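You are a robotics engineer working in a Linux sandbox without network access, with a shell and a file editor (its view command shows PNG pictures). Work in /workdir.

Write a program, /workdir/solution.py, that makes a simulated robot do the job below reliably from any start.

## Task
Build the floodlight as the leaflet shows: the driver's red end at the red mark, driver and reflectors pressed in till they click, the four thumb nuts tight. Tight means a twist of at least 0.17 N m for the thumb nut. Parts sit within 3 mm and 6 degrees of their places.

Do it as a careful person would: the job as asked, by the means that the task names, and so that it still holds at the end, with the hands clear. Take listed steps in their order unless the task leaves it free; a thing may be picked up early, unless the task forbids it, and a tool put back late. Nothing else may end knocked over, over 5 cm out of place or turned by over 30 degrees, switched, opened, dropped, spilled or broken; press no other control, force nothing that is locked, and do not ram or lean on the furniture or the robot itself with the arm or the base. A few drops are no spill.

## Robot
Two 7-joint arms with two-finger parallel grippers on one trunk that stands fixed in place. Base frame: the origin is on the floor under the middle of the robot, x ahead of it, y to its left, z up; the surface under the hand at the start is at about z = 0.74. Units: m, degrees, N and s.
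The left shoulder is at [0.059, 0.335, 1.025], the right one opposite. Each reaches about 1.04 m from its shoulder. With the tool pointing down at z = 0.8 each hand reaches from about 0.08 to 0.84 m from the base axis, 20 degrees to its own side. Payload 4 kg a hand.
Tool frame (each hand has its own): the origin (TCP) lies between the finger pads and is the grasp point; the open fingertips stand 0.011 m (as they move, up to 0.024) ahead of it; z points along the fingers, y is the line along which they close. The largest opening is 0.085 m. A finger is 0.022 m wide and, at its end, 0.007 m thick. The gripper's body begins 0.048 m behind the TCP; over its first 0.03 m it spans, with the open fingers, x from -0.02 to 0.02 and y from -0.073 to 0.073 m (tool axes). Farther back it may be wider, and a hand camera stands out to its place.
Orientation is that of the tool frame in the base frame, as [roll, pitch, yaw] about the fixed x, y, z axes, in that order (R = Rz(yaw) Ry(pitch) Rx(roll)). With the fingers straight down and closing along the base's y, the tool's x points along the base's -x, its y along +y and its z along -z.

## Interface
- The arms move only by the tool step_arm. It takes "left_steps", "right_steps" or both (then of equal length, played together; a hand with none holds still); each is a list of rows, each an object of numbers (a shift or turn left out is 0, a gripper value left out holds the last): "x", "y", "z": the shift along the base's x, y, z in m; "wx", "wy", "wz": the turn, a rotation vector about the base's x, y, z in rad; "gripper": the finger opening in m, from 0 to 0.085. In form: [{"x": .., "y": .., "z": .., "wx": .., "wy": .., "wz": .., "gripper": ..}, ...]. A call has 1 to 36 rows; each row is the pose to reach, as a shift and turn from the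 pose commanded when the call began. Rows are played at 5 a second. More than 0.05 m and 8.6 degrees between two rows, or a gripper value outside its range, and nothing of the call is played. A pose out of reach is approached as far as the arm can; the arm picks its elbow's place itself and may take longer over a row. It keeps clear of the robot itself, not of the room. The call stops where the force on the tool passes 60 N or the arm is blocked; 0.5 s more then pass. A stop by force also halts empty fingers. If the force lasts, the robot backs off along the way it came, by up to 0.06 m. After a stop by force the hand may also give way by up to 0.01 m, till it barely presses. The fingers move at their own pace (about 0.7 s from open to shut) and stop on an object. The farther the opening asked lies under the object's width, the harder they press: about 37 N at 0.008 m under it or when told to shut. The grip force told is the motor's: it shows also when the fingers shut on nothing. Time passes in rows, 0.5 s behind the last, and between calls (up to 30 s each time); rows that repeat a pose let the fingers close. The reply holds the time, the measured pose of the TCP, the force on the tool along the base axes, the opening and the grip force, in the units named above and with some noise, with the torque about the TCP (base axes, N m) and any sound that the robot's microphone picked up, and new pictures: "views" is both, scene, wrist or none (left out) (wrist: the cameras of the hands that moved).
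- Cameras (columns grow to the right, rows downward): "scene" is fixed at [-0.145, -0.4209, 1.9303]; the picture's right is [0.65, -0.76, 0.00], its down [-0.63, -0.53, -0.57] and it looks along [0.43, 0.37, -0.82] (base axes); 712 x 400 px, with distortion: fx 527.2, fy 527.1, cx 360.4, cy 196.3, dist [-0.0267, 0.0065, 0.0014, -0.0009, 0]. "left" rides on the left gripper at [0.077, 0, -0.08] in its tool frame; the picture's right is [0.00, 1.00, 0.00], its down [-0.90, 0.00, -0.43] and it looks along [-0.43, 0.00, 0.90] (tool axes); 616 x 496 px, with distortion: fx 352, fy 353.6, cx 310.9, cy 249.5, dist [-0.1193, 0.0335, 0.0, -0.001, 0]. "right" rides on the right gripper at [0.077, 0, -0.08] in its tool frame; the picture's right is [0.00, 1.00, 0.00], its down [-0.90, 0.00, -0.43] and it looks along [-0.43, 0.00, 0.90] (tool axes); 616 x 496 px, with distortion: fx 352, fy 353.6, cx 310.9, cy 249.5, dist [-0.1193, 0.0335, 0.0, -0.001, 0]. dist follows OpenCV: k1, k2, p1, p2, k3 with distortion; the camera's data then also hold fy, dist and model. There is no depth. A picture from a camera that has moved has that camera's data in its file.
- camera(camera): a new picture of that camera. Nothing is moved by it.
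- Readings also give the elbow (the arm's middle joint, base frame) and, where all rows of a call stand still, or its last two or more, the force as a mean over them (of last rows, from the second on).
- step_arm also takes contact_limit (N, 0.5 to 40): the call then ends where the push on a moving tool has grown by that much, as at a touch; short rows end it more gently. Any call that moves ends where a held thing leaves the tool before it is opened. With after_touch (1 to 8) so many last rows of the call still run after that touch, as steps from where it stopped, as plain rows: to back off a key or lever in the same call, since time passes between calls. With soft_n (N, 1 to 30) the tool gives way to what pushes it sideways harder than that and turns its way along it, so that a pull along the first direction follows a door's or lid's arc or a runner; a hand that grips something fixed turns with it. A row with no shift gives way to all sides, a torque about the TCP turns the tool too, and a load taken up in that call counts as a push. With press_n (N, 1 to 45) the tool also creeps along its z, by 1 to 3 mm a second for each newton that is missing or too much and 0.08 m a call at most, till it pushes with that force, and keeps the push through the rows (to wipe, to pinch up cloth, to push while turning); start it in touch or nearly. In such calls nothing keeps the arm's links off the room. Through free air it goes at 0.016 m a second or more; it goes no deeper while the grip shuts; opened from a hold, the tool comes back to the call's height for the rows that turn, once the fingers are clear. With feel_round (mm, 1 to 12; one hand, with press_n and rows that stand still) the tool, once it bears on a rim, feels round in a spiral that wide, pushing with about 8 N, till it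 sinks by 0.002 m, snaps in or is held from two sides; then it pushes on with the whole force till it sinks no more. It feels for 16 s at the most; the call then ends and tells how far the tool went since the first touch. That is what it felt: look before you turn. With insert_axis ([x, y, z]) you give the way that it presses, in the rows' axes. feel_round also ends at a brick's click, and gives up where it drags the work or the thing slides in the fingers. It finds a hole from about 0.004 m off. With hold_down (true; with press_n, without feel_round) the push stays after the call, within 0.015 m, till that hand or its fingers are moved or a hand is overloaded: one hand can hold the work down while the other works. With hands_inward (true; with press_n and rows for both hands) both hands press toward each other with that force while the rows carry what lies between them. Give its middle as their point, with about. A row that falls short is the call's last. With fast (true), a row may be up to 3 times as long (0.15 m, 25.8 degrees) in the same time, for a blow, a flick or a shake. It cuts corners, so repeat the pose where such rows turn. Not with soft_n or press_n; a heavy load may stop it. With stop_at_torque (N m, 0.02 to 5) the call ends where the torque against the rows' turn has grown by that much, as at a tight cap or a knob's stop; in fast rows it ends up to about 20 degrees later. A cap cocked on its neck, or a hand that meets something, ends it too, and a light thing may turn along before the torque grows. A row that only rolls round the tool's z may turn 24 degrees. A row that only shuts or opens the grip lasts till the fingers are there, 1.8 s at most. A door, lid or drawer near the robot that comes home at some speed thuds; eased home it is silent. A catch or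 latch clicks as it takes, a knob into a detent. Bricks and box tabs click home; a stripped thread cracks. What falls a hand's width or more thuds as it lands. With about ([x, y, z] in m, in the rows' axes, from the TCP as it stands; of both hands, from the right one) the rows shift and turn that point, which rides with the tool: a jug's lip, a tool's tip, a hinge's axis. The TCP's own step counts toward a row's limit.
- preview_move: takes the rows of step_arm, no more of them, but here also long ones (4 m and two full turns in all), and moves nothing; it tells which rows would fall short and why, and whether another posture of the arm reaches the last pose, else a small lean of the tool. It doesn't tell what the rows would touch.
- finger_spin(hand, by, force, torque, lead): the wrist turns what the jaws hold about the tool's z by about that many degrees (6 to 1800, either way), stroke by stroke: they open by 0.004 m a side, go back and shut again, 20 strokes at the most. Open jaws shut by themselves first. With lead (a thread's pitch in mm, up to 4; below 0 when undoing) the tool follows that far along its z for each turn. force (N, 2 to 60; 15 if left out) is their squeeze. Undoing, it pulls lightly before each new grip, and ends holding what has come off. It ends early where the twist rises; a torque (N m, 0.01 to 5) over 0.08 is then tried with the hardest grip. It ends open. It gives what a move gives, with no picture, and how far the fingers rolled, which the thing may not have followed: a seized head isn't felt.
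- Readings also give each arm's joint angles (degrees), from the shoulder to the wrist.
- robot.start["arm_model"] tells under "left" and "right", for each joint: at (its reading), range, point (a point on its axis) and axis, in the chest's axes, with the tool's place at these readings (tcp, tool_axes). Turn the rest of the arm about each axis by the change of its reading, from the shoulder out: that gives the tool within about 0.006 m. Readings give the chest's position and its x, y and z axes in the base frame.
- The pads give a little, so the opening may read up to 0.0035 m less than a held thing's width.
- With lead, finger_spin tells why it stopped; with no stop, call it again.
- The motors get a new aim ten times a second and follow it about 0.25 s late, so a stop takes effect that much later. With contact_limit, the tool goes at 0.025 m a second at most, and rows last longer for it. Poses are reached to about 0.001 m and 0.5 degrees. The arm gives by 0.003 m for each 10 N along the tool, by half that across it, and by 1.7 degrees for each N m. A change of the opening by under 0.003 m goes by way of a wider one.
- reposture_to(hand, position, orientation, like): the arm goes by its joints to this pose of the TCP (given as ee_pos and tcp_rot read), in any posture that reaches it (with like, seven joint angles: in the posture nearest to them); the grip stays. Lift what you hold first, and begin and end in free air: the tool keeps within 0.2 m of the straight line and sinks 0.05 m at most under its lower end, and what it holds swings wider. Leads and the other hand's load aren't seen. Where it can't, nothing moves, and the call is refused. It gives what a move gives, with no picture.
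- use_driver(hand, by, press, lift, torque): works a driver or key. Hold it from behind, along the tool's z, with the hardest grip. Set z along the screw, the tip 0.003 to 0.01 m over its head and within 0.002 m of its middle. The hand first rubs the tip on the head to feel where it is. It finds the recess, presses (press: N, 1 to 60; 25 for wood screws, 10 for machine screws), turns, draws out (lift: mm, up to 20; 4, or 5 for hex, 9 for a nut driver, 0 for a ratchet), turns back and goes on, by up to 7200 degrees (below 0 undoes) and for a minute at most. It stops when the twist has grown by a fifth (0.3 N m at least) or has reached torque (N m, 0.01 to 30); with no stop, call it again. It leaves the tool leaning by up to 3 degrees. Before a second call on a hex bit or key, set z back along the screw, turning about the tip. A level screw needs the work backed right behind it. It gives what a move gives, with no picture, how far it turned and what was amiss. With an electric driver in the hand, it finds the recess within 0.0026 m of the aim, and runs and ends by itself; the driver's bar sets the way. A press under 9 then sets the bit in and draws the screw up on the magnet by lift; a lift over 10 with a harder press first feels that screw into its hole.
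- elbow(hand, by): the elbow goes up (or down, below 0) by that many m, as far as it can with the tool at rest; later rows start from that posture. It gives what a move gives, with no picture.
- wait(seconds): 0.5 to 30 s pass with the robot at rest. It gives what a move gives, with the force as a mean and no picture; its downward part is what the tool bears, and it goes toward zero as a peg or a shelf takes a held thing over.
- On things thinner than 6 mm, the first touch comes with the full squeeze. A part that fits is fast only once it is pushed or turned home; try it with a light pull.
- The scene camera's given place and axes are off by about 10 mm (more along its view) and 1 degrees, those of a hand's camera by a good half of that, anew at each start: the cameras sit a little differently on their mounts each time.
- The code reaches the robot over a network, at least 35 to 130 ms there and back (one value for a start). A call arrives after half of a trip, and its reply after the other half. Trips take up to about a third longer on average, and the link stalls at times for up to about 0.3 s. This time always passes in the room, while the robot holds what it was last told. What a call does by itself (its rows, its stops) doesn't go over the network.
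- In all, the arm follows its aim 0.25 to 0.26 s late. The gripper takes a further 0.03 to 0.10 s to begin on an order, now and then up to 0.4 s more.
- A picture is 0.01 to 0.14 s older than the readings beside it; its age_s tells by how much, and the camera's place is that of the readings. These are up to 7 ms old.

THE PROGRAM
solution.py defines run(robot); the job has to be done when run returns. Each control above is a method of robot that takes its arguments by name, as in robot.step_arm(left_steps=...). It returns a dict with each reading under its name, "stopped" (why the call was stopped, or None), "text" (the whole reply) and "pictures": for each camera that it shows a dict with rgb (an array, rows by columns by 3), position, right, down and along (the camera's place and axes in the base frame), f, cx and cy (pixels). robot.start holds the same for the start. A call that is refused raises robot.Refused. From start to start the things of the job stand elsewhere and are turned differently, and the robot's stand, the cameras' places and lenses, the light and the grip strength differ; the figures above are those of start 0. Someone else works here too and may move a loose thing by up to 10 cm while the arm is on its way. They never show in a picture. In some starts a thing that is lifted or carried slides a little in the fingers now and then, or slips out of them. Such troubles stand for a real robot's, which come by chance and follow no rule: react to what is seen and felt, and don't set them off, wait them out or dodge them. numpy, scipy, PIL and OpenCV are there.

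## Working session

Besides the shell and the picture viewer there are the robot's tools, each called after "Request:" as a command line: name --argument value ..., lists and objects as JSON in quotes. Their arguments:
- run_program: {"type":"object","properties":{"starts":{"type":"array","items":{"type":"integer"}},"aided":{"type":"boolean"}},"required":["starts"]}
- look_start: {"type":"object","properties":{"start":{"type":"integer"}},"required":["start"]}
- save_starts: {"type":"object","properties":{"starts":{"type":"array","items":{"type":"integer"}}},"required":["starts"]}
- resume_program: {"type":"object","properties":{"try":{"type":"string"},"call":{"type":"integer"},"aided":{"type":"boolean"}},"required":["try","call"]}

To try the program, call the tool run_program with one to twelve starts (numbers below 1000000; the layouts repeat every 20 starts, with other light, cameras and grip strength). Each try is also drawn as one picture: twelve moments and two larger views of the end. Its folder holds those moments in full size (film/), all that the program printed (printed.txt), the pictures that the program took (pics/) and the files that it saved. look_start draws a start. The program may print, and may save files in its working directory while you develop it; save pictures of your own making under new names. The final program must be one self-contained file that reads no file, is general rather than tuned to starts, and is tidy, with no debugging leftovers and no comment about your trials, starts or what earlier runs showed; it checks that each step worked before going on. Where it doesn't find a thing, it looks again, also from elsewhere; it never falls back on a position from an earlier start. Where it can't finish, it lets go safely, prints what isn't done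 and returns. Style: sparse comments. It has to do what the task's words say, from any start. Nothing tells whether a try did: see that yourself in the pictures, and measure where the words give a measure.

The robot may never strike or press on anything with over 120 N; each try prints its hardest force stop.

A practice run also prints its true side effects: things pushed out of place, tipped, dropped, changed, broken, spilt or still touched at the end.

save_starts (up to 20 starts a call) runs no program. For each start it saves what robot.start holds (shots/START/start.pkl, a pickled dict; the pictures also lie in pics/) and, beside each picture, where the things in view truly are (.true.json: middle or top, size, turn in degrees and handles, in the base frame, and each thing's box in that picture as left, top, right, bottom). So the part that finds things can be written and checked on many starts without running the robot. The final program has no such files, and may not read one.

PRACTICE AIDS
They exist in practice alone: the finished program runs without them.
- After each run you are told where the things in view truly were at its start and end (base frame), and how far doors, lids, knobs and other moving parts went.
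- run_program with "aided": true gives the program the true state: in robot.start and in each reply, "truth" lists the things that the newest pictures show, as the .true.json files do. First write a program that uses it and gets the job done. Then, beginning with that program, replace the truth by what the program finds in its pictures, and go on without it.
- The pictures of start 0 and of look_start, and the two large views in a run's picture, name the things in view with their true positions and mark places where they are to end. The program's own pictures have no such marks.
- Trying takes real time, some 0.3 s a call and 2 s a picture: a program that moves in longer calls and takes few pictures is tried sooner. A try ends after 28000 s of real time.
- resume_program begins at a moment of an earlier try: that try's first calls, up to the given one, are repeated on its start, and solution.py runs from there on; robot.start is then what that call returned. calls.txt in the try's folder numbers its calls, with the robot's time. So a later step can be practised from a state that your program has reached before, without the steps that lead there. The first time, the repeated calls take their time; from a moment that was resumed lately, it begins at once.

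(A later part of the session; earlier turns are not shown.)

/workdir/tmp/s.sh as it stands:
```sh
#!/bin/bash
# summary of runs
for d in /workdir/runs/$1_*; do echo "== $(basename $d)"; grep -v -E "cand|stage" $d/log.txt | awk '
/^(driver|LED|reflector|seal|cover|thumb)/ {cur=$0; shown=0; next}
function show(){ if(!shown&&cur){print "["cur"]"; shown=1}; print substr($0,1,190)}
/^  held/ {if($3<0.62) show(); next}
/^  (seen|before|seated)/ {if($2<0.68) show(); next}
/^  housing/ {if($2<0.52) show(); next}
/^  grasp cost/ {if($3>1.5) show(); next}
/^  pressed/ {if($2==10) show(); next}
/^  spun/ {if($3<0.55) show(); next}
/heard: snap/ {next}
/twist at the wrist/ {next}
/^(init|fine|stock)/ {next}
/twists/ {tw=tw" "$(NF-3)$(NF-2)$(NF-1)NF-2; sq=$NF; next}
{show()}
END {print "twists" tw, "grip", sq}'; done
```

```bash
cd /workdir; tmp/s.sh 013
```

```text
== 013_start1
[driver left 0.32 call 49]
  gap 0.026 29.5 [-0.3  0.2 -0.6]
[LED module left 0.21 call 83]
  gap 0.0399 31.1 [-0.7  0.5  2.2]
[LED module right 0.2 call 118]
  gap 0.0401 30.7 [0.3 0.3 0.2]
[LED module left 0.21 call 154]
  gap 0.0399 30.5 [0.9 0.5 0.2]
[reflector left 0.27 call 186]
  gap 0.0416 28.8 [0.3 0.  1.1]
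[reflector right 0.21 call 221]
  gap 0.0417 28.7 [ 0.   0.3 -0.1]
[reflector right 0.26 call 261]
  gap 0.0422 30.6 [-0.5 -0.1  2.3]
[seal frame left 0.29 call 302]
  gap 0.0181 31.5 [0.4 0.  0.5]
  pressed 10 [-0.1  5.5  1.7  8.2 -7.9 27.7] [-2.8  0.6 10.7] 0
  housing 0.25 124 [-2.1 -2.8  0.1 -0.  -0.1  0.2]
Looking again: the housing is no longer where it was.
  set down 3 [322.5 472.5 757.9]
[seal frame left 0.3 call 375]
  gap 0.0182 31.7 [ 0.1 -1.1  1.1]
[cover left 0.28 call 407]
  gap 0.0139 30.4 [-0.1  0.7 -0.7]
[thumb nut left 0.02 call 437]
  gap 0.0247 28.4 [0.3 0.1 0.4]
[thumb nut left 0.04 call 488]
  gap 0.0248 28.5 [ 0.6 -0.1 -0.3]
[thumb nut left 0.1 call 558]
  gap 0.0247 28.2 [0.2 0.5 0.4]
[thumb nut right 1.05 call 607]
  gap 0.0243 29.8 [ 0.8 -0.7  0.5]
The floodlight is built.
twists [0.28,0.38,0.24]3 0.12,0.26,0.2]8 [0.38,0.32,0.32]3 [0.29,0.33,0.37]3 0.25,0.33,0.33]4 grip 34.3
== 013_start4
[driver right 0.41 call 49]
  gap 0.0261 36.2 [-0.1  0.6  0.4]
[LED module left 0.21 call 82]
  gap 0.04 37.7 [0.2 0.2 0.1]
  !! 106 stopped in row 6 (left hand): it sank and bears again, or is held from two sides; the commanded pose is now the measured one ['the left tool went since the first touch: [-0.0003, 0.
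  pressed 10 [-0.5 -0.5  0.4 -1.7  0.1  4.2] [0.2 1.  0. ] 0
[LED module left 0.23 call 112]
  gap 0.0399 37.5 [-0.1  0.3 -0.2]
[LED module right 0.56 call 143]
  gap 0.0399 39.0 [ 0.3 -0.2  0.4]
[reflector left 0.21 call 173]
  gap 0.0417 35.2 [-0.2 -0.1  0.2]
[reflector left 0.21 call 205]
  gap 0.0409 33.4 [ 0.1  0.  -0.1]
[reflector left 0.31 call 236]
  gap 0.0402 34.0 [ 0.6 -0.2  0.1]
[seal frame left 0.31 call 274]
  gap 0.0183 40.9 [0.1 0.3 0.5]
[cover left 0.33 call 308]
  gap 0.014 40.3 [-0.7 -0.2  0.3]
  housing 0.48 238 [ 0.2 -0.  -0.  -0.1  0.   0.3]
  housing 0.5 231 [ 0.  -0.   0.1 -0.1  0.  -0.3]
[thumb nut left 0.03 call 339]
  gap 0.0239 34.8 [-0.3 -0.1  0. ]
[thumb nut left 0.05 call 384]
  gap 0.0248 36.8 [-0.2  0.4  0.8]
[thumb nut left 1.06 call 439]
  gap 0.024 34.1 [ 0.2 -0.6  0.9]
[thumb nut right 1.87 call 489]
  grasp cost 1.87 wind 53 room 0.007
  grasp cost 1.91 wind 53 room 0.006
  gap 0.0243 34.7 [-0.2  0.7  0.7]
  pressed 10 [ -0.7  -1.4  -4.8 -13.5   5.4  -3.3] [6.1 2.4 7. ] 0
Looking again: the thumb nut does not come free.
[thumb nut left 0.94 call 550]
  gap 0.0249 37.8 [-0.1 -0.3  0.1]
The floodlight is built.
twists 0.24,0.33,0.41]6 0.28,0.19,0.16]8 [0.41,0.46,0.52]3 0.36,0.28,0.38]4 [0.21,0.41,0.29]3 grip 43.1
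== 013_start9
[driver right 0.45 call 49]
  gap 0.0257 32.2 [ 1.1 -0.2  1.2]
[LED module right 0.78 call 89]
  gap 0.0399 32.6 [-0.8 -0.3  0.8]
[LED module right 0.24 call 126]
  gap 0.0399 32.2 [-0.1  0.1  0.1]
[LED module right 0.26 call 165]
  gap 0.0401 32.3 [ 0.  -0.6  1. ]
  !! 200 stopped in row 6 (right hand): it sank and bears again, or is held from two sides; the commanded pose is now the measured one ['the right tool went since the first touch: [0.0003, 0
  pressed 10 [ 0.5  0.3  0.5 -2.9 -4.5 -0.3] [ 0.9 -1.  -0.4] 0
[reflector left 0.22 call 206]
  before 0.36 [-11.4   0.1  -2.3  -0.7 161.8   1.9]
Looking again: the reflector is no longer between the fingers.
[reflector left 0.21 call 242]
  gap 0.0409 35.3 [ 0.8 -1.   1. ]
[reflector right 0.2 call 274]
  gap 0.0409 34.9 [ 0.8 -0.5  0.1]
[reflector right 0.2 call 306]
  gap 0.0407 29.1 [-0.1  0.2  0. ]
[seal frame left 0.32 call 347]
  gap 0.0178 33.6 [-0.5 -0.4 -0.1]
  pressed 10 [ 1.1 -3.2  1.1 -4.7 -5.7 36.2] [-5.8 -0.7  6.5] 0
[cover left 1.4 call 402]
  gap 0.0141 34.1 [ 1.1 -0.3  0.6]
[thumb nut left 0.02 call 430]
  gap 0.0247 31.2 [-0.5 -0.6 -0.2]
[thumb nut left 0.62 call 487]
  gap 0.024 35.3 [-0.1  0.3 -0.3]
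  !! 519 stopped in row 6 (left hand): it sank and bears again, or is held from two sides; the commanded pose is now the measured one ['the left tool went since the first touch: [-0.0049, -0
  pressed 10 [  6.3   1.7  -5.7   7.3 -11.5   0.1] [-3.9 -2.   0.5] 0
  housing 0.43 314 [  3.9   3.1   0.   -0.1  -0.2 -12.7]
  !! 542 the grip shut on nothing ['fingers rolled: 130.0', 'strokes: 2', 'stopped: the grip shut on nothing']
  spun True 0.0 [ 0.  0.  0.  0.  0. -0.] [ 2.1  1.6 -4.1 -6.  12.9 -0. ] ('true err', array([-26.7,  36.8,  56.4]), -51.0, 180, [0.74, 0.756])
Looking again: the thumb nut is not on its stud.
[thumb nut left 1.14 call 572]
  grasp cost 1.68 wind 139 room 0.003
  gap 0.0245 33.5 [ 1.3 -0.5  1.7]
  housing 0.5 212 [-0.3  0.1  0.1  0.1  0.1  5.2]
[thumb nut right 0.08 call 637]
  gap 0.0247 32.9 [0.2 0.3 0. ]
Looking again: no thumb nut is to be seen.
Looking again: no thumb nut is to be seen.
Looking again: no thumb nut is to be seen.
  tight way -0.008
  !! 758 None ['right hand out of reach, approached as far as the arm can: row 8 (row 8: joint 4, 6 at its end (1 is at the shoulder); short by 0.02 m and 0.0 degrees)']
Looking again: the right arm fell short of a pose.
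  !! 760 None ['right hand out of reach, approached as far as the arm can: row 3 (row 3: joint 4, 6 at its end (1 is at the shoulder); short by 0.005 m and 0.0 degrees)']
Looking again: the right arm fell short of a pose.
  !! 762 None ['right hand out of reach, approached as far as the arm can: row 1 (row 1: joint 4, 6 at its end (1 is at the shoulder); short by 0.004 m and 0.0 degrees)']
Looking again: the right arm fell short of a pose.
  !! 764 None ['right hand out of reach, approached as far as the arm can: row 1 (row 1: joint 4, 6 at its end (1 is at the shoulder); short by 0.003 m and 0.0 degrees)']
Looking again: the right arm fell short of a pose.
Stopped: the thumb nut could not be fitted.
  !! 765 None ['right hand out of reach, approached as far as the arm can: row 1 (row 1: joint 4, 6 at its end (1 is at the shoulder); short by 0.004 m and 0.0 degrees)']
Stopped: the right arm fell short of a pose.
Not done: thumb nut.
twists [0.35,0.39,0.48]3 0.28,0.31,0.36]8 0.22,0.32,0.36]4 grip 35.8
```

```bash
cd /workdir && sed -i 's#^/^(init|fine|stock)/ {next}#/^(init|fine|stock|  gap)/ {next}#' tmp/s.sh; ls -l --time-style=full-iso runs/013_start*/{solution.py,film.png,state49.txt,log.txt} runs/013_start1/state* | cut -c30-140; grep -v cand runs/013_start1/log.txt | awk '/^seal frame left 0.29/{p=1} /^cover/{p=0} p' | cut -c1-170 | grep -v stage| head -40;  grep -v cand runs/013_start9/log.txt | awk '/^thumb nut left 0.62/{p=1} /^stock/{p=0} p' | cut -c1-170; grep twists runs/013*/log.txt
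```

```text
921 1970-01-01 00:00:00.000000000 +0000 runs/013_start1/film.png
284 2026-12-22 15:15:37.724851891 +0000 runs/013_start1/log.txt
189 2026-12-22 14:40:53.534543171 +0000 runs/013_start1/solution.py
004 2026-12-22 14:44:16.720936365 +0000 runs/013_start1/state118.txt
920 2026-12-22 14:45:13.468933817 +0000 runs/013_start1/state154.txt
816 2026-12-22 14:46:10.896931238 +0000 runs/013_start1/state186.txt
728 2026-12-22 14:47:02.656928913 +0000 runs/013_start1/state221.txt
640 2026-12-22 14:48:09.380925917 +0000 runs/013_start1/state261.txt
584 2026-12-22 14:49:13.472923038 +0000 runs/013_start1/state302.txt
952 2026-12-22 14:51:53.952915831 +0000 runs/013_start1/state375.txt
872 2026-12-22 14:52:41.160913711 +0000 runs/013_start1/state407.txt
788 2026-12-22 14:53:31.272911461 +0000 runs/013_start1/state437.txt
736 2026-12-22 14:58:36.000897776 +0000 runs/013_start1/state488.txt
164 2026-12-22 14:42:28.368941231 +0000 runs/013_start1/state49.txt
164 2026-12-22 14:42:28.368941231 +0000 runs/013_start1/state49.txt
676 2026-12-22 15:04:29.024881922 +0000 runs/013_start1/state558.txt
600 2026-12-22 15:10:02.396866951 +0000 runs/013_start1/state607.txt
076 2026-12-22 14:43:23.472938756 +0000 runs/013_start1/state83.txt
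839 1970-01-01 00:00:00.000000000 +0000 runs/013_start4/film.png
047 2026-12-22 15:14:19.286673592 +0000 runs/013_start4/log.txt
189 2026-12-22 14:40:53.014585538 +0000 runs/013_start4/solution.py
308 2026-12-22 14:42:25.944941340 +0000 runs/013_start4/state49.txt
355 1970-01-01 00:00:00.000000000 +0000 runs/013_start9/film.png
462 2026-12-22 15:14:45.852854221 +0000 runs/013_start9/log.txt
189 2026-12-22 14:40:45.464456116 +0000 runs/013_start9/solution.py
296 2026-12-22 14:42:21.164941555 +0000 runs/013_start9/state49.txt
seal frame left 0.29 call 302
  grasp cost 0.29 wind 62 room 0.014
  seen 0.91 488 [322.5 472.5 757.9] 83.6 tilt 0.2 ('true err', array([0.5, 0.5, 0.4]), -96.0, 0, [0.758, 0.763])
  grasp cost 0.29 wind 62 room 0.014
  before 0.84 [ 1.1 -0.5  1.  -2.7 -2.8 -0.2]
  gap 0.0181 31.5 [0.4 0.  0.5]
  held 93 0.89 [ 0.2 -0.  -0.  -1.6 -1.7 -0.6] ('true err', array([ 0.9,  0.2, -0.3]), -96.0, 0, [0.777, 0.782])
  held 94 0.95 [ 0.2 -0.1 -0.4 -3.5  8.8 -1.6] ('true err', array([ 0.5, -0.1, -0.4]), -146.0, 1, [0.834, 0.841])
  housing 0.86 409 [-1.4 -0.3  0.5 -0.3  0.   1.2]
  held 95 0.86 [ 0.1 -0.  -0.1  0.1  1.6 -0.1] ('true err', array([-0.2,  0.2, -0.2]), -145.0, 1, [0.813, 0.823])
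  housing 0.83 356 [ 0.3  0.1  0.2 -0.1 -0.1  1.2]
  held 96 0.84 [-0.   0.  -0.2 -1.9  3.2  0.4] ('true err', array([-0.2,  0.6, -0.3]), -145.0, 1, [0.805, 0.813])
  housing 0.83 336 [-0.1 -0.   0.2 -0.1 -0.1 -0.4]
  held 97 0.88 [ 1.  -0.  -0.1  0.8  9.   0.8] ('true err', array([-0.7, -0.3, -0.3]), -146.0, 1, [0.789, 0.797])
  pressed 5 [-0.2 -0.8 -4.1 -7.2 -2.9  3.2] [-2.2  3.1  2.1] 0
  held 98 0.82 [ 0.1  0.   0.5  2.7  1.3 -4.6] ('true err', array([-1. , -0.7, -2.6]), -147.0, 0, [0.786, 0.791])
  pressed 10 [-0.1  5.5  1.7  8.2 -7.9 27.7] [-2.8  0.6 10.7] 0
  held 99 0.85 [ 0.2 -0.   0.4  1.5  2.5  2.3] ('true err', array([-1.2, -0.6, -2. ]), -147.0, 0, [0.804, 0.81])
  held 100 0.82 [ 0.1  0.1 -0.2 -0.1  3.1  1.6] ('true err', array([-0.9, -0.3, -2.2]), -146.0, 2, [0.836, 0.847])
  housing 0.25 124 [-2.1 -2.8  0.1 -0.  -0.1  0.2]
Looking again: the housing is no longer where it was.
  set down 3 [322.5 472.5 757.9]
  housing 0.85 3648 [ 0.1  0.1 -0.2  0.1 -0.   0.5]
stock [('hou', 452, 175, 740), ('sea', 324, 474, 758), ('cov', 497, 476, 758), ('thu', 383, -211, 744), ('thu', 243, 21, 740), ('thu', 314, -105, 745), ('thu', 379, -120,
seal frame left 0.3 call 375
  grasp cost 0.3 wind 62 room 0.012
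  seen 0.84 453 [323.9 473.8 757.8] 83.6 tilt 0.2 ('true err', array([ 0.9, -0.2,  0.3]), -96.0, 0, [0.758, 0.763])
  grasp cost 0.3 wind 62 room 0.013
  before 0.92 [ 0.8  0.2  0.7 -4.7  2.   1. ]
  gap 0.0182 31.7 [ 0.1 -1.1  1.1]
  held 116 0.96 [-0.3 -0.4 -0.4  6.9 -2.3 -1. ] ('true err', array([ 0.9,  0. , -0.3]), -96.0, 0, [0.777, 0.782])
  held 117 0.86 [-0.  -0.2 -0.4 -5.2  8.  -1.5] ('true err', array([ 0.8,  0.3, -0.5]), -147.0, 0, [0.835, 0.841])
  housing 0.88 417 [-0.4 -0.3  0.1 -0.2 -0.2  1.1]
  held 118 0.92 [ 0.1 -0.   0.3 -4.7  1.9 -0.2] ('true err', array([ 0.2, -0.1, -0. ]), -147.0, 0, [0.816, 0.823])
  housing 0.84 366 [ 0.3  0.1  0.1 -0.1 -0.2  1.2]
  held 119 0.92 [-0.   0.  -0.  -3.4  1.8 -0. ] ('true err', array([0.2, 0.1, 0.2]), -147.0, 1, [0.805, 0.814])
  housing 0.82 337 [-0.1 -0.   0.  -0.1 -0.2 -0.4]
  held 120 0.88 [ 0.7  0.   0.1 -0.9  4.9 -0.5] ('true err', array([-0.1, -0.5,  0. ]), -147.0, 0, [0.786, 0.792])
  pressed 5 [-0.1 -0.4 -0.3 -6.2 -9.9  3.1] [-1.   0.3  0.3] 0
  housing 0.85 432 [ 0.1 -0.  -0.1 -0.1 -0.1 -0.8]
thumb nut left 0.62 call 487
  grasp cost 0.62 wind 106 room 0.013
  seen 0.92 140 [ 386.4 -262.2  746.1] 45.0 tilt 2.3 ('true err', array([-1.3,  0.8,  0. ]), -136.0, 0, [0.746, 0.762])
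  grasp cost 0.58 wind 91 room 0.014
     stage 0.91 [ 0.2 -0.3 -0.   0.2  0.5 -0. ]
  before 0.91 [ 0.7 -0.1 -0.2  0.2 -0.7  1.4]
  gap 0.024 35.3 [-0.1  0.3 -0.3]
     stage 0.79 [ 0.4  1.  -0.  -0.6 -0.   0. ]
     stage 0.83 [ 0.4  1.1 -0.  -0.   0.  -0. ]
     stage 0.84 [  1.7   1.1  -1.2  -0.4 -18.4  -0. ]
  held 145 0.79 [ 0.4  1.  -0.  -0.6 -0.   0. ] ('true err', array([-0.1,  0.6, -0.7]), -135.0, 0, [0.767, 0.783])
     stage 0.86 [ 0.   0.1 -0.   0.1  0.  -0. ]
  held 146 0.86 [ 0.   0.1 -0.   0.1  0.  -0. ] ('true err', array([-0.6,  1.3, -0.5]), -112.0, 1, [0.847, 0.863])
  housing 0.66 327 [ 0.3  0.  -0.4  0.3 -0.2  2.6]
     stage 0.87 [ 0.   0.  -0.   0.1  0.1 -0. ]
  held 147 0.87 [ 0.   0.  -0.   0.1  0.1 -0. ] ('true err', array([-0.5,  0.8, -0.3]), -112.0, 0, [0.818, 0.834])
  housing 0.66 275 [ 0.   0.1 -0.   0.1 -0.1  0.5]
     stage 0.87 [ 0.   0.  -0.   0.1  0.1 -0. ]
  held 148 0.87 [ 0.   0.  -0.   0.1  0.1 -0. ] ('true err', array([-0.3,  0.9, -0.4]), -112.0, 0, [0.808, 0.824])
  housing 0.62 229 [-0.1  0.3 -0.   0.1 -0.  -0.2]
     stage 0.74 [ 0.1 -0.  -0.   0.1  0.3 -0. ]
     stage 0.74 [ 0.1 -0.  -0.   0.1  0.3 -0. ]
     stage 0.87 [ 1.9  0.  -2.1  0.4 -9.3 -0.3]
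  held 149 0.87 [ 1.9  0.  -2.1  0.4 -9.3 -0.3] ('true err', array([ 0.6,  2.5, -2.6]), -112.0, 0, [0.803, 0.819])
  pressed 5 [ 0.1 -0.1 -5.9 -1.4 -2.8  1.8] [-1.4  0.5  5.4] 0
  !! 519 stopped in row 6 (left hand): it sank and bears again, or is held from two sides; the commanded pose is now the measured one ['the left tool went since the first
     stage 0.89 [ 0.5 -0.   0.   0.2 -0.  -0. ]
  held 150 0.89 [ 0.5 -0.   0.   0.2 -0.  -0. ] ('true err', array([ 0.4,  3.2, -2.9]), -112.0, 0, [0.803, 0.819])
  pressed 10 [  6.3   1.7  -5.7   7.3 -11.5   0.1] [-3.9 -2.   0.5] 0
     stage 0.86 [-0.  -0.   0.   0.2 -0.2  0. ]
  held 151 0.86 [-0.  -0.   0.   0.2 -0.2  0. ] ('true err', array([ 0.5,  2.5, -3. ]), -111.0, 0, [0.823, 0.839])
     stage 0.79 [ 0.1 -0.   0.   0.2 -0.4 -0. ]
     stage 0.79 [ 0.1 -0.   0.   0.1 -0.4 -0. ]
     stage 0.81 [-0.4 -0.   0.8  1.2 -8.1 -0. ]
  held 152 0.79 [ 0.1 -0.   0.   0.2 -0.4 -0. ] ('true err', array([-2.1,  2.8, -3.1]), -51.0, 1, [0.849, 0.866])
  housing 0.43 314 [  3.9   3.1   0.   -0.1  -0.2 -12.7]
     stage 0.83 [-0.   0.   0.   0.1 -0.4  0. ]
  held 153 0.83 [-0.   0.   0.   0.1 -0.4  0. ] ('true err', array([-1.7,  3.1, -2.4]), -52.0, 1, [0.82, 0.837])
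  housing 0.68 354 [ 1.6  0.1 -0.1  0.2 -0.1 -1.8]
     stage 0.81 [ 0.   0.   0.   0.1 -0.4 -0. ]
  held 154 0.81 [ 0.   0.   0.   0.1 -0.4 -0. ] ('true err', array([-1.3,  2.5, -2.8]), -52.0, 1, [0.81, 0.826])
  housing 0.72 312 [-0.  -0.2 -0.   0.  -0.1 -0.7]
     stage 0.85 [ 0.   0.   0.   0.1 -0.5 -0. ]
  held 155 0.85 [ 0.   0.   0.   0.1 -0.5 -0. ] ('true err', array([-2.1,  2.5, -3. ]), -52.0, 1, [0.803, 0.82])
  pressed 5 [ 1.6 -0.4 -4.3  5.6 -1.7 -0.9] [-1.9  0.1  4.6] 0
  !! 542 the grip shut on nothing ['fingers rolled: 130.0', 'strokes: 2', 'stopped: the grip shut on nothing']
  housing 0.85 150 [ 0.2  0.5  0.  -0.   0.  -1.5]
  spun True 0.0 [ 0.  0.  0.  0.  0. -0.] [ 2.1  1.6 -4.1 -6.  12.9 -0. ] ('true err', array([-26.7,  36.8,  56.4]), -51.0, 180, [0.74, 0.756])
Looking again: the thumb nut is not on its stud.
  housing 0.75 3250 [-1.1 -0.2  0.1  0.3 -0.   2. ]
runs/013_start1/log.txt:  twists [0.28, 0.38, 0.24] 34.0
runs/013_start1/log.txt:  twists [0.18, 0.14, 0.18, 0.23, 0.09, 0.12, 0.26, 0.2] 33.2
runs/013_start1/log.txt:  twists [0.38, 0.32, 0.32] 33.3
runs/013_start1/log.txt:  twists [0.29, 0.33, 0.37] 33.3
runs/013_start1/log.txt:  twists [0.18, 0.25, 0.33, 0.33] 34.3
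runs/013_start4/log.txt:  twists [0.18, 0.3, 0.22, 0.24, 0.33, 0.41] 42.3
runs/013_start4/log.txt:  twists [0.25, 0.21, 0.16, 0.17, 0.14, 0.28, 0.19, 0.16] 42.9
runs/013_start4/log.txt:  twists [0.41, 0.46, 0.52] 43.2
runs/013_start4/log.txt:  twists [0.24, 0.36, 0.28, 0.38] 42.6
runs/013_start4/log.txt:  twists [0.21, 0.41, 0.29] 43.1
runs/013_start9/log.txt:  twists [0.35, 0.39, 0.48] 35.7
runs/013_start9/log.txt:  twists [0.05, 0.15, 0.17, 0.2, 0.25, 0.28, 0.31, 0.36] 35.8
runs/013_start9/log.txt:  twists [0.25, 0.22, 0.32, 0.36] 35.8
```

```bash
cd /workdir && wc -l src/* && cat build.sh
```

```text
   80 src/a_geometry.py
  133 src/b_shapes.py
  194 src/c_vision.py
  147 src/d_search.py
  143 src/e_arm.py
   80 src/f_bench.py
  467 src/g_job.py
   67 src/z_log.py
 1311 total
#!/bin/bash
# build.sh [statefile [extra.py]]: dev build with logging; "final": clean build
cd /workdir
if [ "$1" = final ]; then cat src/[a-y]_*.py | grep -v -E '^\s*LOG\(' > solution.py
else cat src/[a-z]_*.py > solution.py
  if [ -n "$1" ]; then echo "_STATE = '$(cat $1)'" >> solution.py; echo "_BASE = $(basename $1 | tr -dc 0-9)" >> solution.py; fi
  if [ -n "$2" ]; then cat $2 >> solution.py; fi
fi
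python3 -m py_compile solution.py
```

```bash
cd /workdir && cat src/g_job.py
```

```text
# ---------------------------------------------------------------- the job

class Step:
    """One picture of the leaflet: the part, its seats in the housing and how it is held.

    width: what the fingers close on. tips: the fingertips' height over the part's underside.
    spare: the room beside each open finger. entry: how far over its seat the part meets its guides.
    """

    def __init__(self, shape, seats, width, tips, spare, entry, holds=((0, 0, 0),), ways=(0, 180)):
        self.shape, self.ways, self.clicks = shape, ways, shape in (DRIVER, CUP)
        self.width, self.entry, self.opening = width * MM, entry * MM, (width + 2 * spare) * MM
        self.seats = [at(*np.array(seat) * MM) for seat in seats]
        self.holds = [at(x * MM, y * MM, tips * MM + fingertip(self.width), yaw) @ DOWN for x, y, yaw in holds]


STEPS = [
    Step(DRIVER, [(0, CRADLE_Y, FLOOR + 0.3)], 26, 7, 6, 11, ((0, 0, 0), (0, 0, 180)), ways=(0,)),
    Step(MODULE, [(x, y, FLOOR + 0.3) for x, y in PADS], 40, 1.5, 6, 11),
    Step(CUP, [(x, y, FLOOR + 8.3) for x, y in PADS], 42, 8, 6, 4),
    Step(SEAL, [(0, 0, RIM)], 18, -2, 5, 18, ((0, 61, 0), (0, 61, 180))),
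    Step(COVER, [(0, 0, RIM + 5)], 14, 22, 8, 13),
    Step(NUT, [(x, y, RIM + 11) for x, y in STUDS], 25, 4, 6, 8, ways=range(0, 360, 30))]
RUN_UP_TORQUE, FINAL_TORQUE = 0.22, 0.3


def raised(T, height):
    return at(z=height) @ T


class Bench:
    """What is known of the things, and how the arms get about among them."""

    def __init__(self, robot):
        self.robot = robot
        self.left, self.right = self.arms = [Arm(robot, 'left'), Arm(robot, 'right')]
        self.arm = self.housing = self.ground = self.held = self.in_hand = None
        self.loose, self.built = [], []
        self.origins = {}  # where the large parts lay, to put them back there

    def things(self):
        return [self.housing, *self.loose]

    # ---- looking

    def overview(self, attempt):
        """Shots of the whole bench, from other places with each attempt."""
        shift, turn = ((0, 0), (0.07, -35), (-0.07, 35))[attempt % 3]
        shots = []
        for arm in sorted(self.arms, key=lambda a: a is not self.arm):
            self.use(arm)
            for x, y in ((0.35, 0.2), (0.55, 0.2), (0.55, 0), (0.55, -0.2), (0.35, -0.2), (0.35, 0)):
                self.travel(at(x, 0.07 + arm.sign * (0.23 + y + shift), TABLE + 0.33, arm.sign * (90 + turn)) @ DOWN, OPEN)
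                shots.append(arm.shoot())
        return shots

    def survey(self):
        for arm in self.arms:
            arm.move(raised(arm.pose, max(0, TABLE + 0.32 - arm.pose[2, 3])), OPEN)
        shots = []
        for attempt in range(3):
            shots += self.overview(attempt)
            groups = [find(shots, HOUSING, 1), find(shots, MODULE, 3)]
            if all(groups):
                break
        else:
            raise Trouble('the housing or the LED modules are not to be seen')
        self.housing = groups[0][0]
        self.take_stock(shots)
        for arm in (self.right, self.left):
            anchors = min(groups, key=lambda group: abs(group[0].pose[1, 3] - arm.shoulder[1]))
            calibrate(arm, [s for s in shots if s.arm is arm] + self.circle(arm, anchors), anchors)
        self.take_stock(shots)

    def circle(self, arm, things):
        """Shots of the things from all sides."""
        self.use(arm)
        middle, shots = np.r_[np.mean([t.pose[:2, 3] for t in things], 0), TABLE + 0.025], []
        for wind, lean, distance in ((15, 15, 0.22), (100, -20, 0.22), (190, 0, 0.2), (280, 12, 0.22), (130, 0, 0.17)):
            shots += self.shoot_from(arm.viewpoint(middle, distance + d, wind + w, lean * k)
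                                     for k in (1, 0) for d in (0, 0.04) for w in (0, 30, -15))
        return shots

    def shoot_from(self, views):
        """A shot from the first of the views that the hand can safely take, if there is one."""
        for view in views:
            if self.arm.margin(view) > 0.012 and self.clearance(view, self.arm.gap) > 0.012:
                self.travel(view)
                return [self.arm.shoot()]
        return []

    def take_stock(self, shots):
        self.loose = []
        for step in STEPS:
            count = len(step.seats) - sum(t.shape is step.shape for t in self.built)
            if count:
                self.loose += find(shots, step.shape, count, self.things() + self.built)
        self.ground = Ground(shots, self.things())
        LOG('stock', [(t.shape.name[:3], *(t.pose[:3, 3] * 1000).round().astype(int).tolist()) for t in self.things()])

    def look_again(self, attempt):
        shots, before = self.overview(attempt), self.housing.pose
        seen = find(shots, self.housing.shape, 1, near=before, radius=0.13)
        if seen and apart(seen[0].pose, before) > 0.002:
            self.housing.pose = at(*seen[0].pose[:2, 3], before[2, 3], yaw_of(before) + wrap(yaw_of(seen[0].pose) - yaw_of(before), 180))
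        if not self.track_housing(shots):
            raise Trouble('the housing is not to be seen')
        self.take_stock(shots)

    def track_housing(self, shots):
        """Updates where the housing stands; tells whether the shots showed it."""
        before, freedom, reaches = self.housing.pose, (2, 2, 0.15, 0.03, 0.03, 1), (2, 1.5, 1, 0.7)
        share, points = best_fit(shots, self.housing, [before], freedom, reaches, self.things())
        if share < 0.55:
            guesses = [at(x, y) @ before for x, y in itertools.product((0, -0.003, 0.003), repeat=2)]
            share, points = best_fit(shots, self.housing, guesses, freedom, reaches, self.things())
        LOG('  housing', round(share, 2), points, twist(inv(before) @ self.housing.pose) * 1000)
        matched = share > 0.4 and points > 50
        if not matched:
            self.housing.pose = before
        for thing in self.built:
            thing.pose = self.housing.pose @ thing.seat
        return matched

    def track_held(self, shot):
        """Updates how the held part sits in the fingers."""
        share, self.held.pose = fit_in_fingers(shot, self.held.shape, self.in_hand)
        LOG('  held', shot.n, round(share, 2), twist(inv(shot.tool @ self.in_hand) @ self.held.pose) * 1000, TRUE(shot, self.held))
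        if share < 0.4:
            raise Trouble(f'the {self.held.shape.name} is not seen in the fingers')
        self.in_hand = inv(shot.tool) @ self.held.pose

    def sits(self, thing, seat, height=2.2 * MM):
        off = inv(self.housing.pose @ seat) @ thing.pose
        turn = wrap(yaw_of(off), 360 / thing.shape.turns) if thing.shape.turns else 0
        return (norm(off[:2, 3]) < 2.5 * MM and -0.004 < off[2, 3] < height and abs(turn) < 5
                and tilt_of(off) < min(6, 0.2 / thing.shape.radius))

    # ---- moving

    def use(self, arm):
        """Makes this the working arm, with the other out of the way."""
        self.arm = self.left if arm is self.right else self.right
        if apart(self.arm.pose, self.arm.rest) > 0.02:
            self.travel(self.arm.rest)
        self.arm = arm

    def clearance(self, tool, gap, ignore=()):
        points = apply(tool, hand_points(gap))
        if self.held:
            points = np.vstack([points, apply(tool @ self.in_hand, hull_points(self.held.shape))])
        nearest = [distance_to(t, points).min() for t in self.things() if t is not self.held and t not in ignore]
        return min(nearest + [self.ground.clearance(points)])

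    def aloft(self, tool):
        """The tool pose lifted, if need be, till the hand and its load clear the work."""
        points = [(0, 0, 0.024)] + (list(apply(self.in_hand, hull_points(self.held.shape))) if self.held else [])
        top = max(apply(t.pose, t.shape.bulk)[..., 2].max(initial=0) for t in self.things() if t is not self.held)
        return raised(tool, max(0, top + 0.014 - apply(tool, points)[:, 2].min()))

    def travel(self, goal, gripper=None):
        """Rises clear, then goes to the goal by a way with enough room."""
        arm = self.arm
        if self.ground is None:
            return arm.move(goal, gripper)
        start, end = self.aloft(arm.pose), self.aloft(goal)
        best = None
        for shift in (None, at(-0.08), at(-0.15, 0, 0.04), at(-0.1, 0, 0.12)):
            detour = [] if shift is None else [shift @ T for T in (start, end) if arm.margin(shift @ T) > 0.03]
            poses = arm.path([start, *detour, end, goal], 0.03)
            room = min(min(self.clearance(T, arm.gap, self.things()), arm.margin(T) + 0.01)
                       for T in poses if T[2, 3] > min(start[2, 3], end[2, 3]) - MM)
            if best is None or room > best[0] + 0.003:
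                best = room, poses
            if room > 0.015:
                break
        LOG('  tight way', round(best[0], 3)) if best[0] < 0.008 else None
        arm.follow(best[1], gripper)

    # ---- choosing

    def strain(self, arm, tool, gap, ignore):
        """How awkward a working pose is; infinite if out of reach."""
        margin = min(arm.margin(tool), arm.margin(raised(tool, 0.08)))
        if margin < 0.006:
            return np.inf
        room, wind = self.clearance(tool, gap, ignore), arm.wind(tool)
        return (2 * max(0, 1 - margin / 0.05) + max(0, abs(wind - 165) - 135) / 15
                + abs(wind - 120) / 400 + 3 * max(0, 1 - room / 0.012) ** 2)

    def pick_option(self, arm, step, thing, hold):
        return min((self.strain(arm, thing.pose @ at(yaw=turn) @ hold, step.opening, [thing]), turn)
                   for turn in np.arange(0, 360, 360 / (thing.shape.turns or 24)))

    def place_option(self, arm, step, seat, hold):
        return min((self.strain(arm, self.housing.pose @ seat @ at(yaw=way) @ hold, step.opening, [self.housing]), way)
                   for way in step.ways)

    def choose(self, step, seat, things, arms):
        """The easiest (cost, arm, thing, turn, hold) to pick one of the things and, if given, reach the seat."""
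        options = []
        for arm, hold in itertools.product(arms, step.holds):
            placing = 0 if seat is None else self.place_option(arm, step, seat, hold)[0]
            for thing in things:
                picking, turn = self.pick_option(arm, step, thing, hold)
                options.append((picking + placing, arm, thing, turn, hold))
        return min(options, key=lambda option: option[0])


class Builder(Bench):
    """Works through the leaflet."""

    # ---- picking and setting down

    def fetch(self, step, seat, things):
        """Grips one of the things with a hand that can take it to the seat."""
        things = [t for t in things if beside(self.housing, t.pose[:3, 3]) < 0] or things
        cost, arm, thing, _, _ = self.choose(step, seat, things, self.arms)
        LOG(step.shape.name, arm.side, round(cost, 2), CALLS(self))
        if cost > 4:
            easier, helper, nearer, _, _ = self.choose(step, None, things, self.arms)
            if easier == np.inf:
                raise Trouble(f'the {step.shape.name} is out of reach')
            if easier < cost - 4 and (cost == np.inf or step.shape.radius < 0.06):
                LOG('  relay by', helper.side, round(easier, 2))
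                self.pick(helper, step, None, nearer)
                if not self.lift(0.02):
                    raise Trouble(f'the {step.shape.name} does not come free')
                self.set_down(step, seat)
                _, arm, thing, _, _ = self.choose(step, seat, [nearer], self.arms)
        self.pick(arm, step, seat, thing)

    def plan_grip(self, step, seat, thing):
        cost, _, _, turn, hold = self.choose(step, seat, [thing], [self.arm])
        if cost == np.inf:
            raise Trouble(f'the {self.arm.side} hand does not reach the {thing.shape.name}')
        thing.pose = thing.pose @ at(yaw=turn)
        LOG('  grasp cost', round(cost, 2), 'wind', round(self.arm.wind(thing.pose @ hold)), 'room', round(self.clearance(thing.pose @ hold, step.opening, [thing]), 3))
        return hold

    def look_closely(self, thing, over):
        """Measures the thing from the given tool pose and from beside it."""
        shots = [self.arm.shoot()]
        shots += self.shoot_from(raised(over, 0.02) @ at(x, y) for x, y in ((-0.06, 0), (0, 0.06), (0, -0.06), (0.04, 0)))
        others = [t for t in self.things() + self.built if t is not thing]
        guesses = [thing.pose] + [T for seen in find(shots[-1:], thing.shape, 1, others, thing.pose) for T in leanings(seen.pose, 12)]
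        share, points = best_fit(shots, thing, guesses, (4, 4, 4, 8, 8, 4), (2, 1.5, 1, 1, 0.7), others)
        LOG('  seen', round(share, 2), points, thing.pose[:3, 3] * 1000, round(yaw_of(thing.pose), 1), 'tilt', round(tilt_of(thing.pose), 1), TRUE(shots[-1], thing))
        if share < 0.5 or points < 30:
            raise Trouble(f'the {thing.shape.name} is no longer where it was')
        if tilt_of(thing.pose) < 0.06 / thing.shape.radius:
            thing.pose = level(thing.pose)

    def pick(self, arm, step, seat, thing):
        self.use(arm)
        hold = self.plan_grip(step, seat, thing)
        over = raised(self.aloft(level(thing.pose) @ hold), 0.25 * thing.shape.radius)
        self.travel(over, step.opening)
        self.look_closely(thing, over)
        hold = self.plan_grip(step, seat, thing)
        grasp = thing.pose @ hold
        before = grasp @ at(z=-(thing.shape.size[2] + fingertip(step.opening) - hold[2, 3] + 0.005))
        self.travel(before)
        arm.settle(before, 0.6 * MM)
        share, seen = fit_in_fingers(arm.shoot(), thing.shape, inv(arm.pose) @ thing.pose)
        LOG('  before', round(share, 2), twist(inv(thing.pose) @ seen) * 1000)
        if share < 0.4 or apart(seen, thing.pose) > 0.004:
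            raise Trouble(f'the {thing.shape.name} is no longer between the fingers')
        if arm.feel(grasp, 5, 2 * MM):
            if norm(arm.pose[:3, 3] - grasp[:3, 3]) > 0.003:
                raise Trouble(f'the fingers met something beside the {thing.shape.name}')
            grasp = arm.pose @ at(z=-MM - fingertip(step.width) + fingertip(step.opening))
        arm.settle(grasp, 0.4 * MM)
        if thing.shape in (SEAL, COVER):
            self.origins.setdefault(thing.shape, thing.pose)
        self.held, self.in_hand = thing, inv(arm.pose) @ thing.pose
        arm.grip(step.width - 0.010)
        LOG('  gap', arm.gap, arm.squeeze, arm.force)
        if not -0.005 < arm.gap - step.width < 0.003:
            self.held = None
            raise Trouble(f'the fingers did not close on the {thing.shape.name}')

    def lift(self, height):
        """Draws the held part up with a light pull; tells whether it came."""
        return not self.arm.feel(self.arm.pose @ at(z=-height), 7, 1.5 * MM)

    def set_down(self, step, seat):
        """Puts the held part on the nearest free spot from which a hand can take it to the seat."""
        arm, thing = self.arm, self.held
        spots = self.ground.free_spots(thing.shape.radius, [t for t in self.things() if t is not thing])
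        options = [(3, self.origins[thing.shape])] if thing.shape in self.origins else []
        for spot in sorted(spots, key=lambda p: norm(p - arm.pose[:3, 3])):
            if arm.margin(at(*spot) @ step.holds[0]) < 0.02:
                continue
            for wind in (120, 60, 180) if thing.shape.turns else (120,):
                yaw = yaw_of(arm.facing(*spot, wind) @ self.in_hand)
                there = Thing(thing.shape, at(*spot[:2], TABLE + 0.006, yaw))
                cost = self.strain(arm, there.pose @ inv(self.in_hand), step.opening, ())
                options.append((cost + self.choose(step, seat, [there], self.arms)[0], there.pose))
            if min(cost for cost, _ in options) < 1.5 or sum(cost < np.inf for cost, _ in options) > 30:
                break
        cost, thing.pose = min(options, key=lambda option: option[0], default=(np.inf, thing.pose))
        if cost == np.inf:
            raise Trouble(f'there is no free spot for the {thing.shape.name}')
        goal = thing.pose @ inv(self.in_hand)
        LOG('  set down', round(cost, 2), thing.pose[:3, 3] * 1000)
        self.travel(raised(goal, 0.025))
        if not arm.feel(raised(goal, -0.02), 4, 2 * MM):
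            raise Trouble(f'the {thing.shape.name} did not reach the table')
        thing.pose = arm.pose @ self.in_hand
        self.let_go()

    def let_go(self):
        arm = self.arm
        if arm.squeeze > 5:
            arm.grip(arm.gap + 0.009)
        self.held = None
        arm.move(arm.pose @ at(z=-0.02), step=0.006)
        arm.move(self.aloft(raised(arm.pose, 0.04)), step=0.015)

    # ---- fitting

    def line_up(self, step, seat):
        """Brings the held part just over its seat; gives the tool pose that seats it."""
        arm = self.arm
        seat = seat @ at(yaw=self.place_option(arm, step, seat, inv(self.in_hand))[1])
        self.track_held(arm.shoot())
        self.travel(self.aloft(raised(self.housing.pose @ seat @ inv(self.in_hand), 0.05)))
        for height in (0.012, 0.003, 0.003):
            shot = arm.shoot()
            self.track_held(shot)
            if not self.track_housing([shot]) and height > 0.01:
                raise Trouble('the housing is no longer where it was')
            goal = self.housing.pose @ seat @ inv(self.in_hand)
            arm.settle(raised(goal, step.entry + height), 0.08 * height)
        return goal

    def lower(self, step, seat, goal):
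        """Lowers and presses the held part; tells whether it went home (a nut: onto its stud)."""
        arm, clicks = self.arm, self.arm.clicks
        arm.feel(raised(goal, -0.002), 4)
        for force, options in ((5, {}), (12, {}), (10, {'feel_round': 3})):
            if force < 12 or step.clicks:
                arm.press(force, **options)
                self.track_held(arm.shoot())
                LOG('  pressed', force, twist(inv(goal) @ arm.pose) * 1000, arm.force, arm.clicks - clicks)
                if step.clicks and arm.clicks > clicks and force > 5:
                    return True
                if not step.clicks and self.sits(self.held, seat, 0.011 if step.shape is NUT else 0.003):
                    return True
        return False

    def tighten(self, step, seat):
        """Runs the held nut down its stud, then gives it a firm last turn."""
        arm, nut, self.held = self.arm, self.held, None
        for _ in range(7):
            stopped = arm.spin(1800, RUN_UP_TORQUE)
            shot = arm.shoot()
            self.track_housing([shot])
            home = self.housing.pose @ seat
            home = home @ at(yaw=yaw_of(arm.pose) - yaw_of(home))
            share, _ = best_fit([shot], nut, [raised(home, h * MM) for h in (0, 3, 6)], (0.5, 2, 3, 1, 1, 1), (2, 1.5, 1, 0.7))
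            LOG('  spun', stopped, round(share, 2), twist(inv(home) @ nut.pose) * 1000, twist(inv(home @ step.holds[0]) @ arm.pose) * 1000, TRUE(shot, nut))
            if share < 0.4:
                raise Trouble('the thumb nut is not on its stud')
            arm.settle(raised(home @ step.holds[0], MM), 0.3 * MM)
            if stopped and arm.turn_firmly(FINAL_TORQUE) >= RUN_UP_TORQUE:
                return
        raise Trouble('the thumb nut does not get tight')

    def install(self, step, seat, things):
        self.fetch(step, seat, things)
        thing = self.held
        for tries in range(4):
            if not self.lift(0.02):
                if self.sits(thing, seat, step.entry + 0.003):
                    break
                raise Trouble(f'the {thing.shape.name} does not come free')
            if tries == 3:
                raise Trouble(f'the {thing.shape.name} does not go into its seat')
            home = self.lower(step, seat, self.line_up(step, seat))
            if not (home and step.shape is NUT):
                self.arm.press(1)
            if home:
                break
        if step.shape is NUT:
            self.tighten(step, seat)
        self.let_go()
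        return thing

    def inspect(self, thing, seat):
        """Looks whether the part that was just let go sits where it should."""
        shots, here = [self.arm.shoot()], self.arm.pose
        for x, y in ((-0.05, 0), (0, 0.05), (0, -0.05), (None, None)):
            self.track_housing(shots)
            share, points = best_fit(shots, thing, [self.housing.pose @ seat], (2, 2, 2, 2, 2, 2), (2, 1.5, 1, 0.7), self.things())
            LOG('  seated', round(share, 2), points, twist(inv(self.housing.pose @ seat) @ thing.pose) * 1000, TRUE(shots[-1], thing))
            if share > 0.55 and points > 25 and self.sits(thing, seat):
                return
            if x is not None:
                shots += self.shoot_from([raised(here, 0.02) @ at(x, y)])
        raise Trouble(f'the {thing.shape.name} is not seen in its seat')

    def free_hand(self, step, seat):
        """After a mishap: sets down what the hand still holds and takes it clear."""
        self.arm.wait()
        if self.held and self.arm.squeeze > 5 and self.lift(0.025):
            return self.set_down(step, seat)
        self.let_go()

    def fit(self, step, seat):
        """Builds one part in; after each mishap it looks the bench over and starts afresh."""
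        installed = False
        for attempt in range(7):
            try:
                if attempt:
                    self.free_hand(step, seat)
                    self.look_again(attempt - 1)
                things = [t for t in self.loose if t.shape is step.shape]
                if not things:
                    raise Trouble(f'no {step.shape.name} is to be seen')
                thing = next((t for t in things if installed and self.sits(t, seat)), None)
                if not thing:
                    installed = False
                    thing, installed = self.install(step, seat, things), True
                    self.inspect(thing, seat)
                break
            except (Trouble, self.robot.Refused) as trouble:
                print(f'Looking again: {trouble}.')
        else:
            raise Trouble(f'the {step.shape.name} could not be fitted')
        thing.seat = level(inv(self.housing.pose) @ thing.pose)
        thing.seat[2, 3] = seat[2, 3]
        self.loose.remove(thing)
        self.built.append(thing)
        self.housing.shape = joined(self.housing.shape, thing.shape, thing.seat)

    def open_seats(self):
        return [(step, seat) for step in STEPS for seat in step.seats
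                if not any(t.shape is step.shape and apart(t.seat, seat) < 0.01 for t in self.built)]

    def build(self):
        self.survey()
        for step, seat in self.open_seats():
            if step.shape is CUP:
                module = min((t for t in self.built if t.shape is MODULE), key=lambda t: apart(t.seat, seat))
                seat = at(*module.seat[:2, 3], seat[2, 3])
            self.fit(step, seat)

    def withdraw(self):
        """Lowers what is still held onto whatever is under it and takes the hand away."""
        if self.held:
            self.arm.feel(raised(self.arm.pose, TABLE - self.arm.pose[2, 3]), 3, 2 * MM)
        if self.arm and self.ground:
            self.let_go()
            self.travel(self.arm.rest, OPEN)


def run(robot):
    builder = Builder(robot)
    for stage in (builder.build, builder.withdraw):
        try:
            stage()
        except (Trouble, robot.Refused) as trouble:
            print(f'Stopped: {trouble}.')
    missing = [step.shape.name for step, _ in builder.open_seats()]
    print('Not done: ' + ', '.join(missing) + '.' if missing else 'The floodlight is built.')
```

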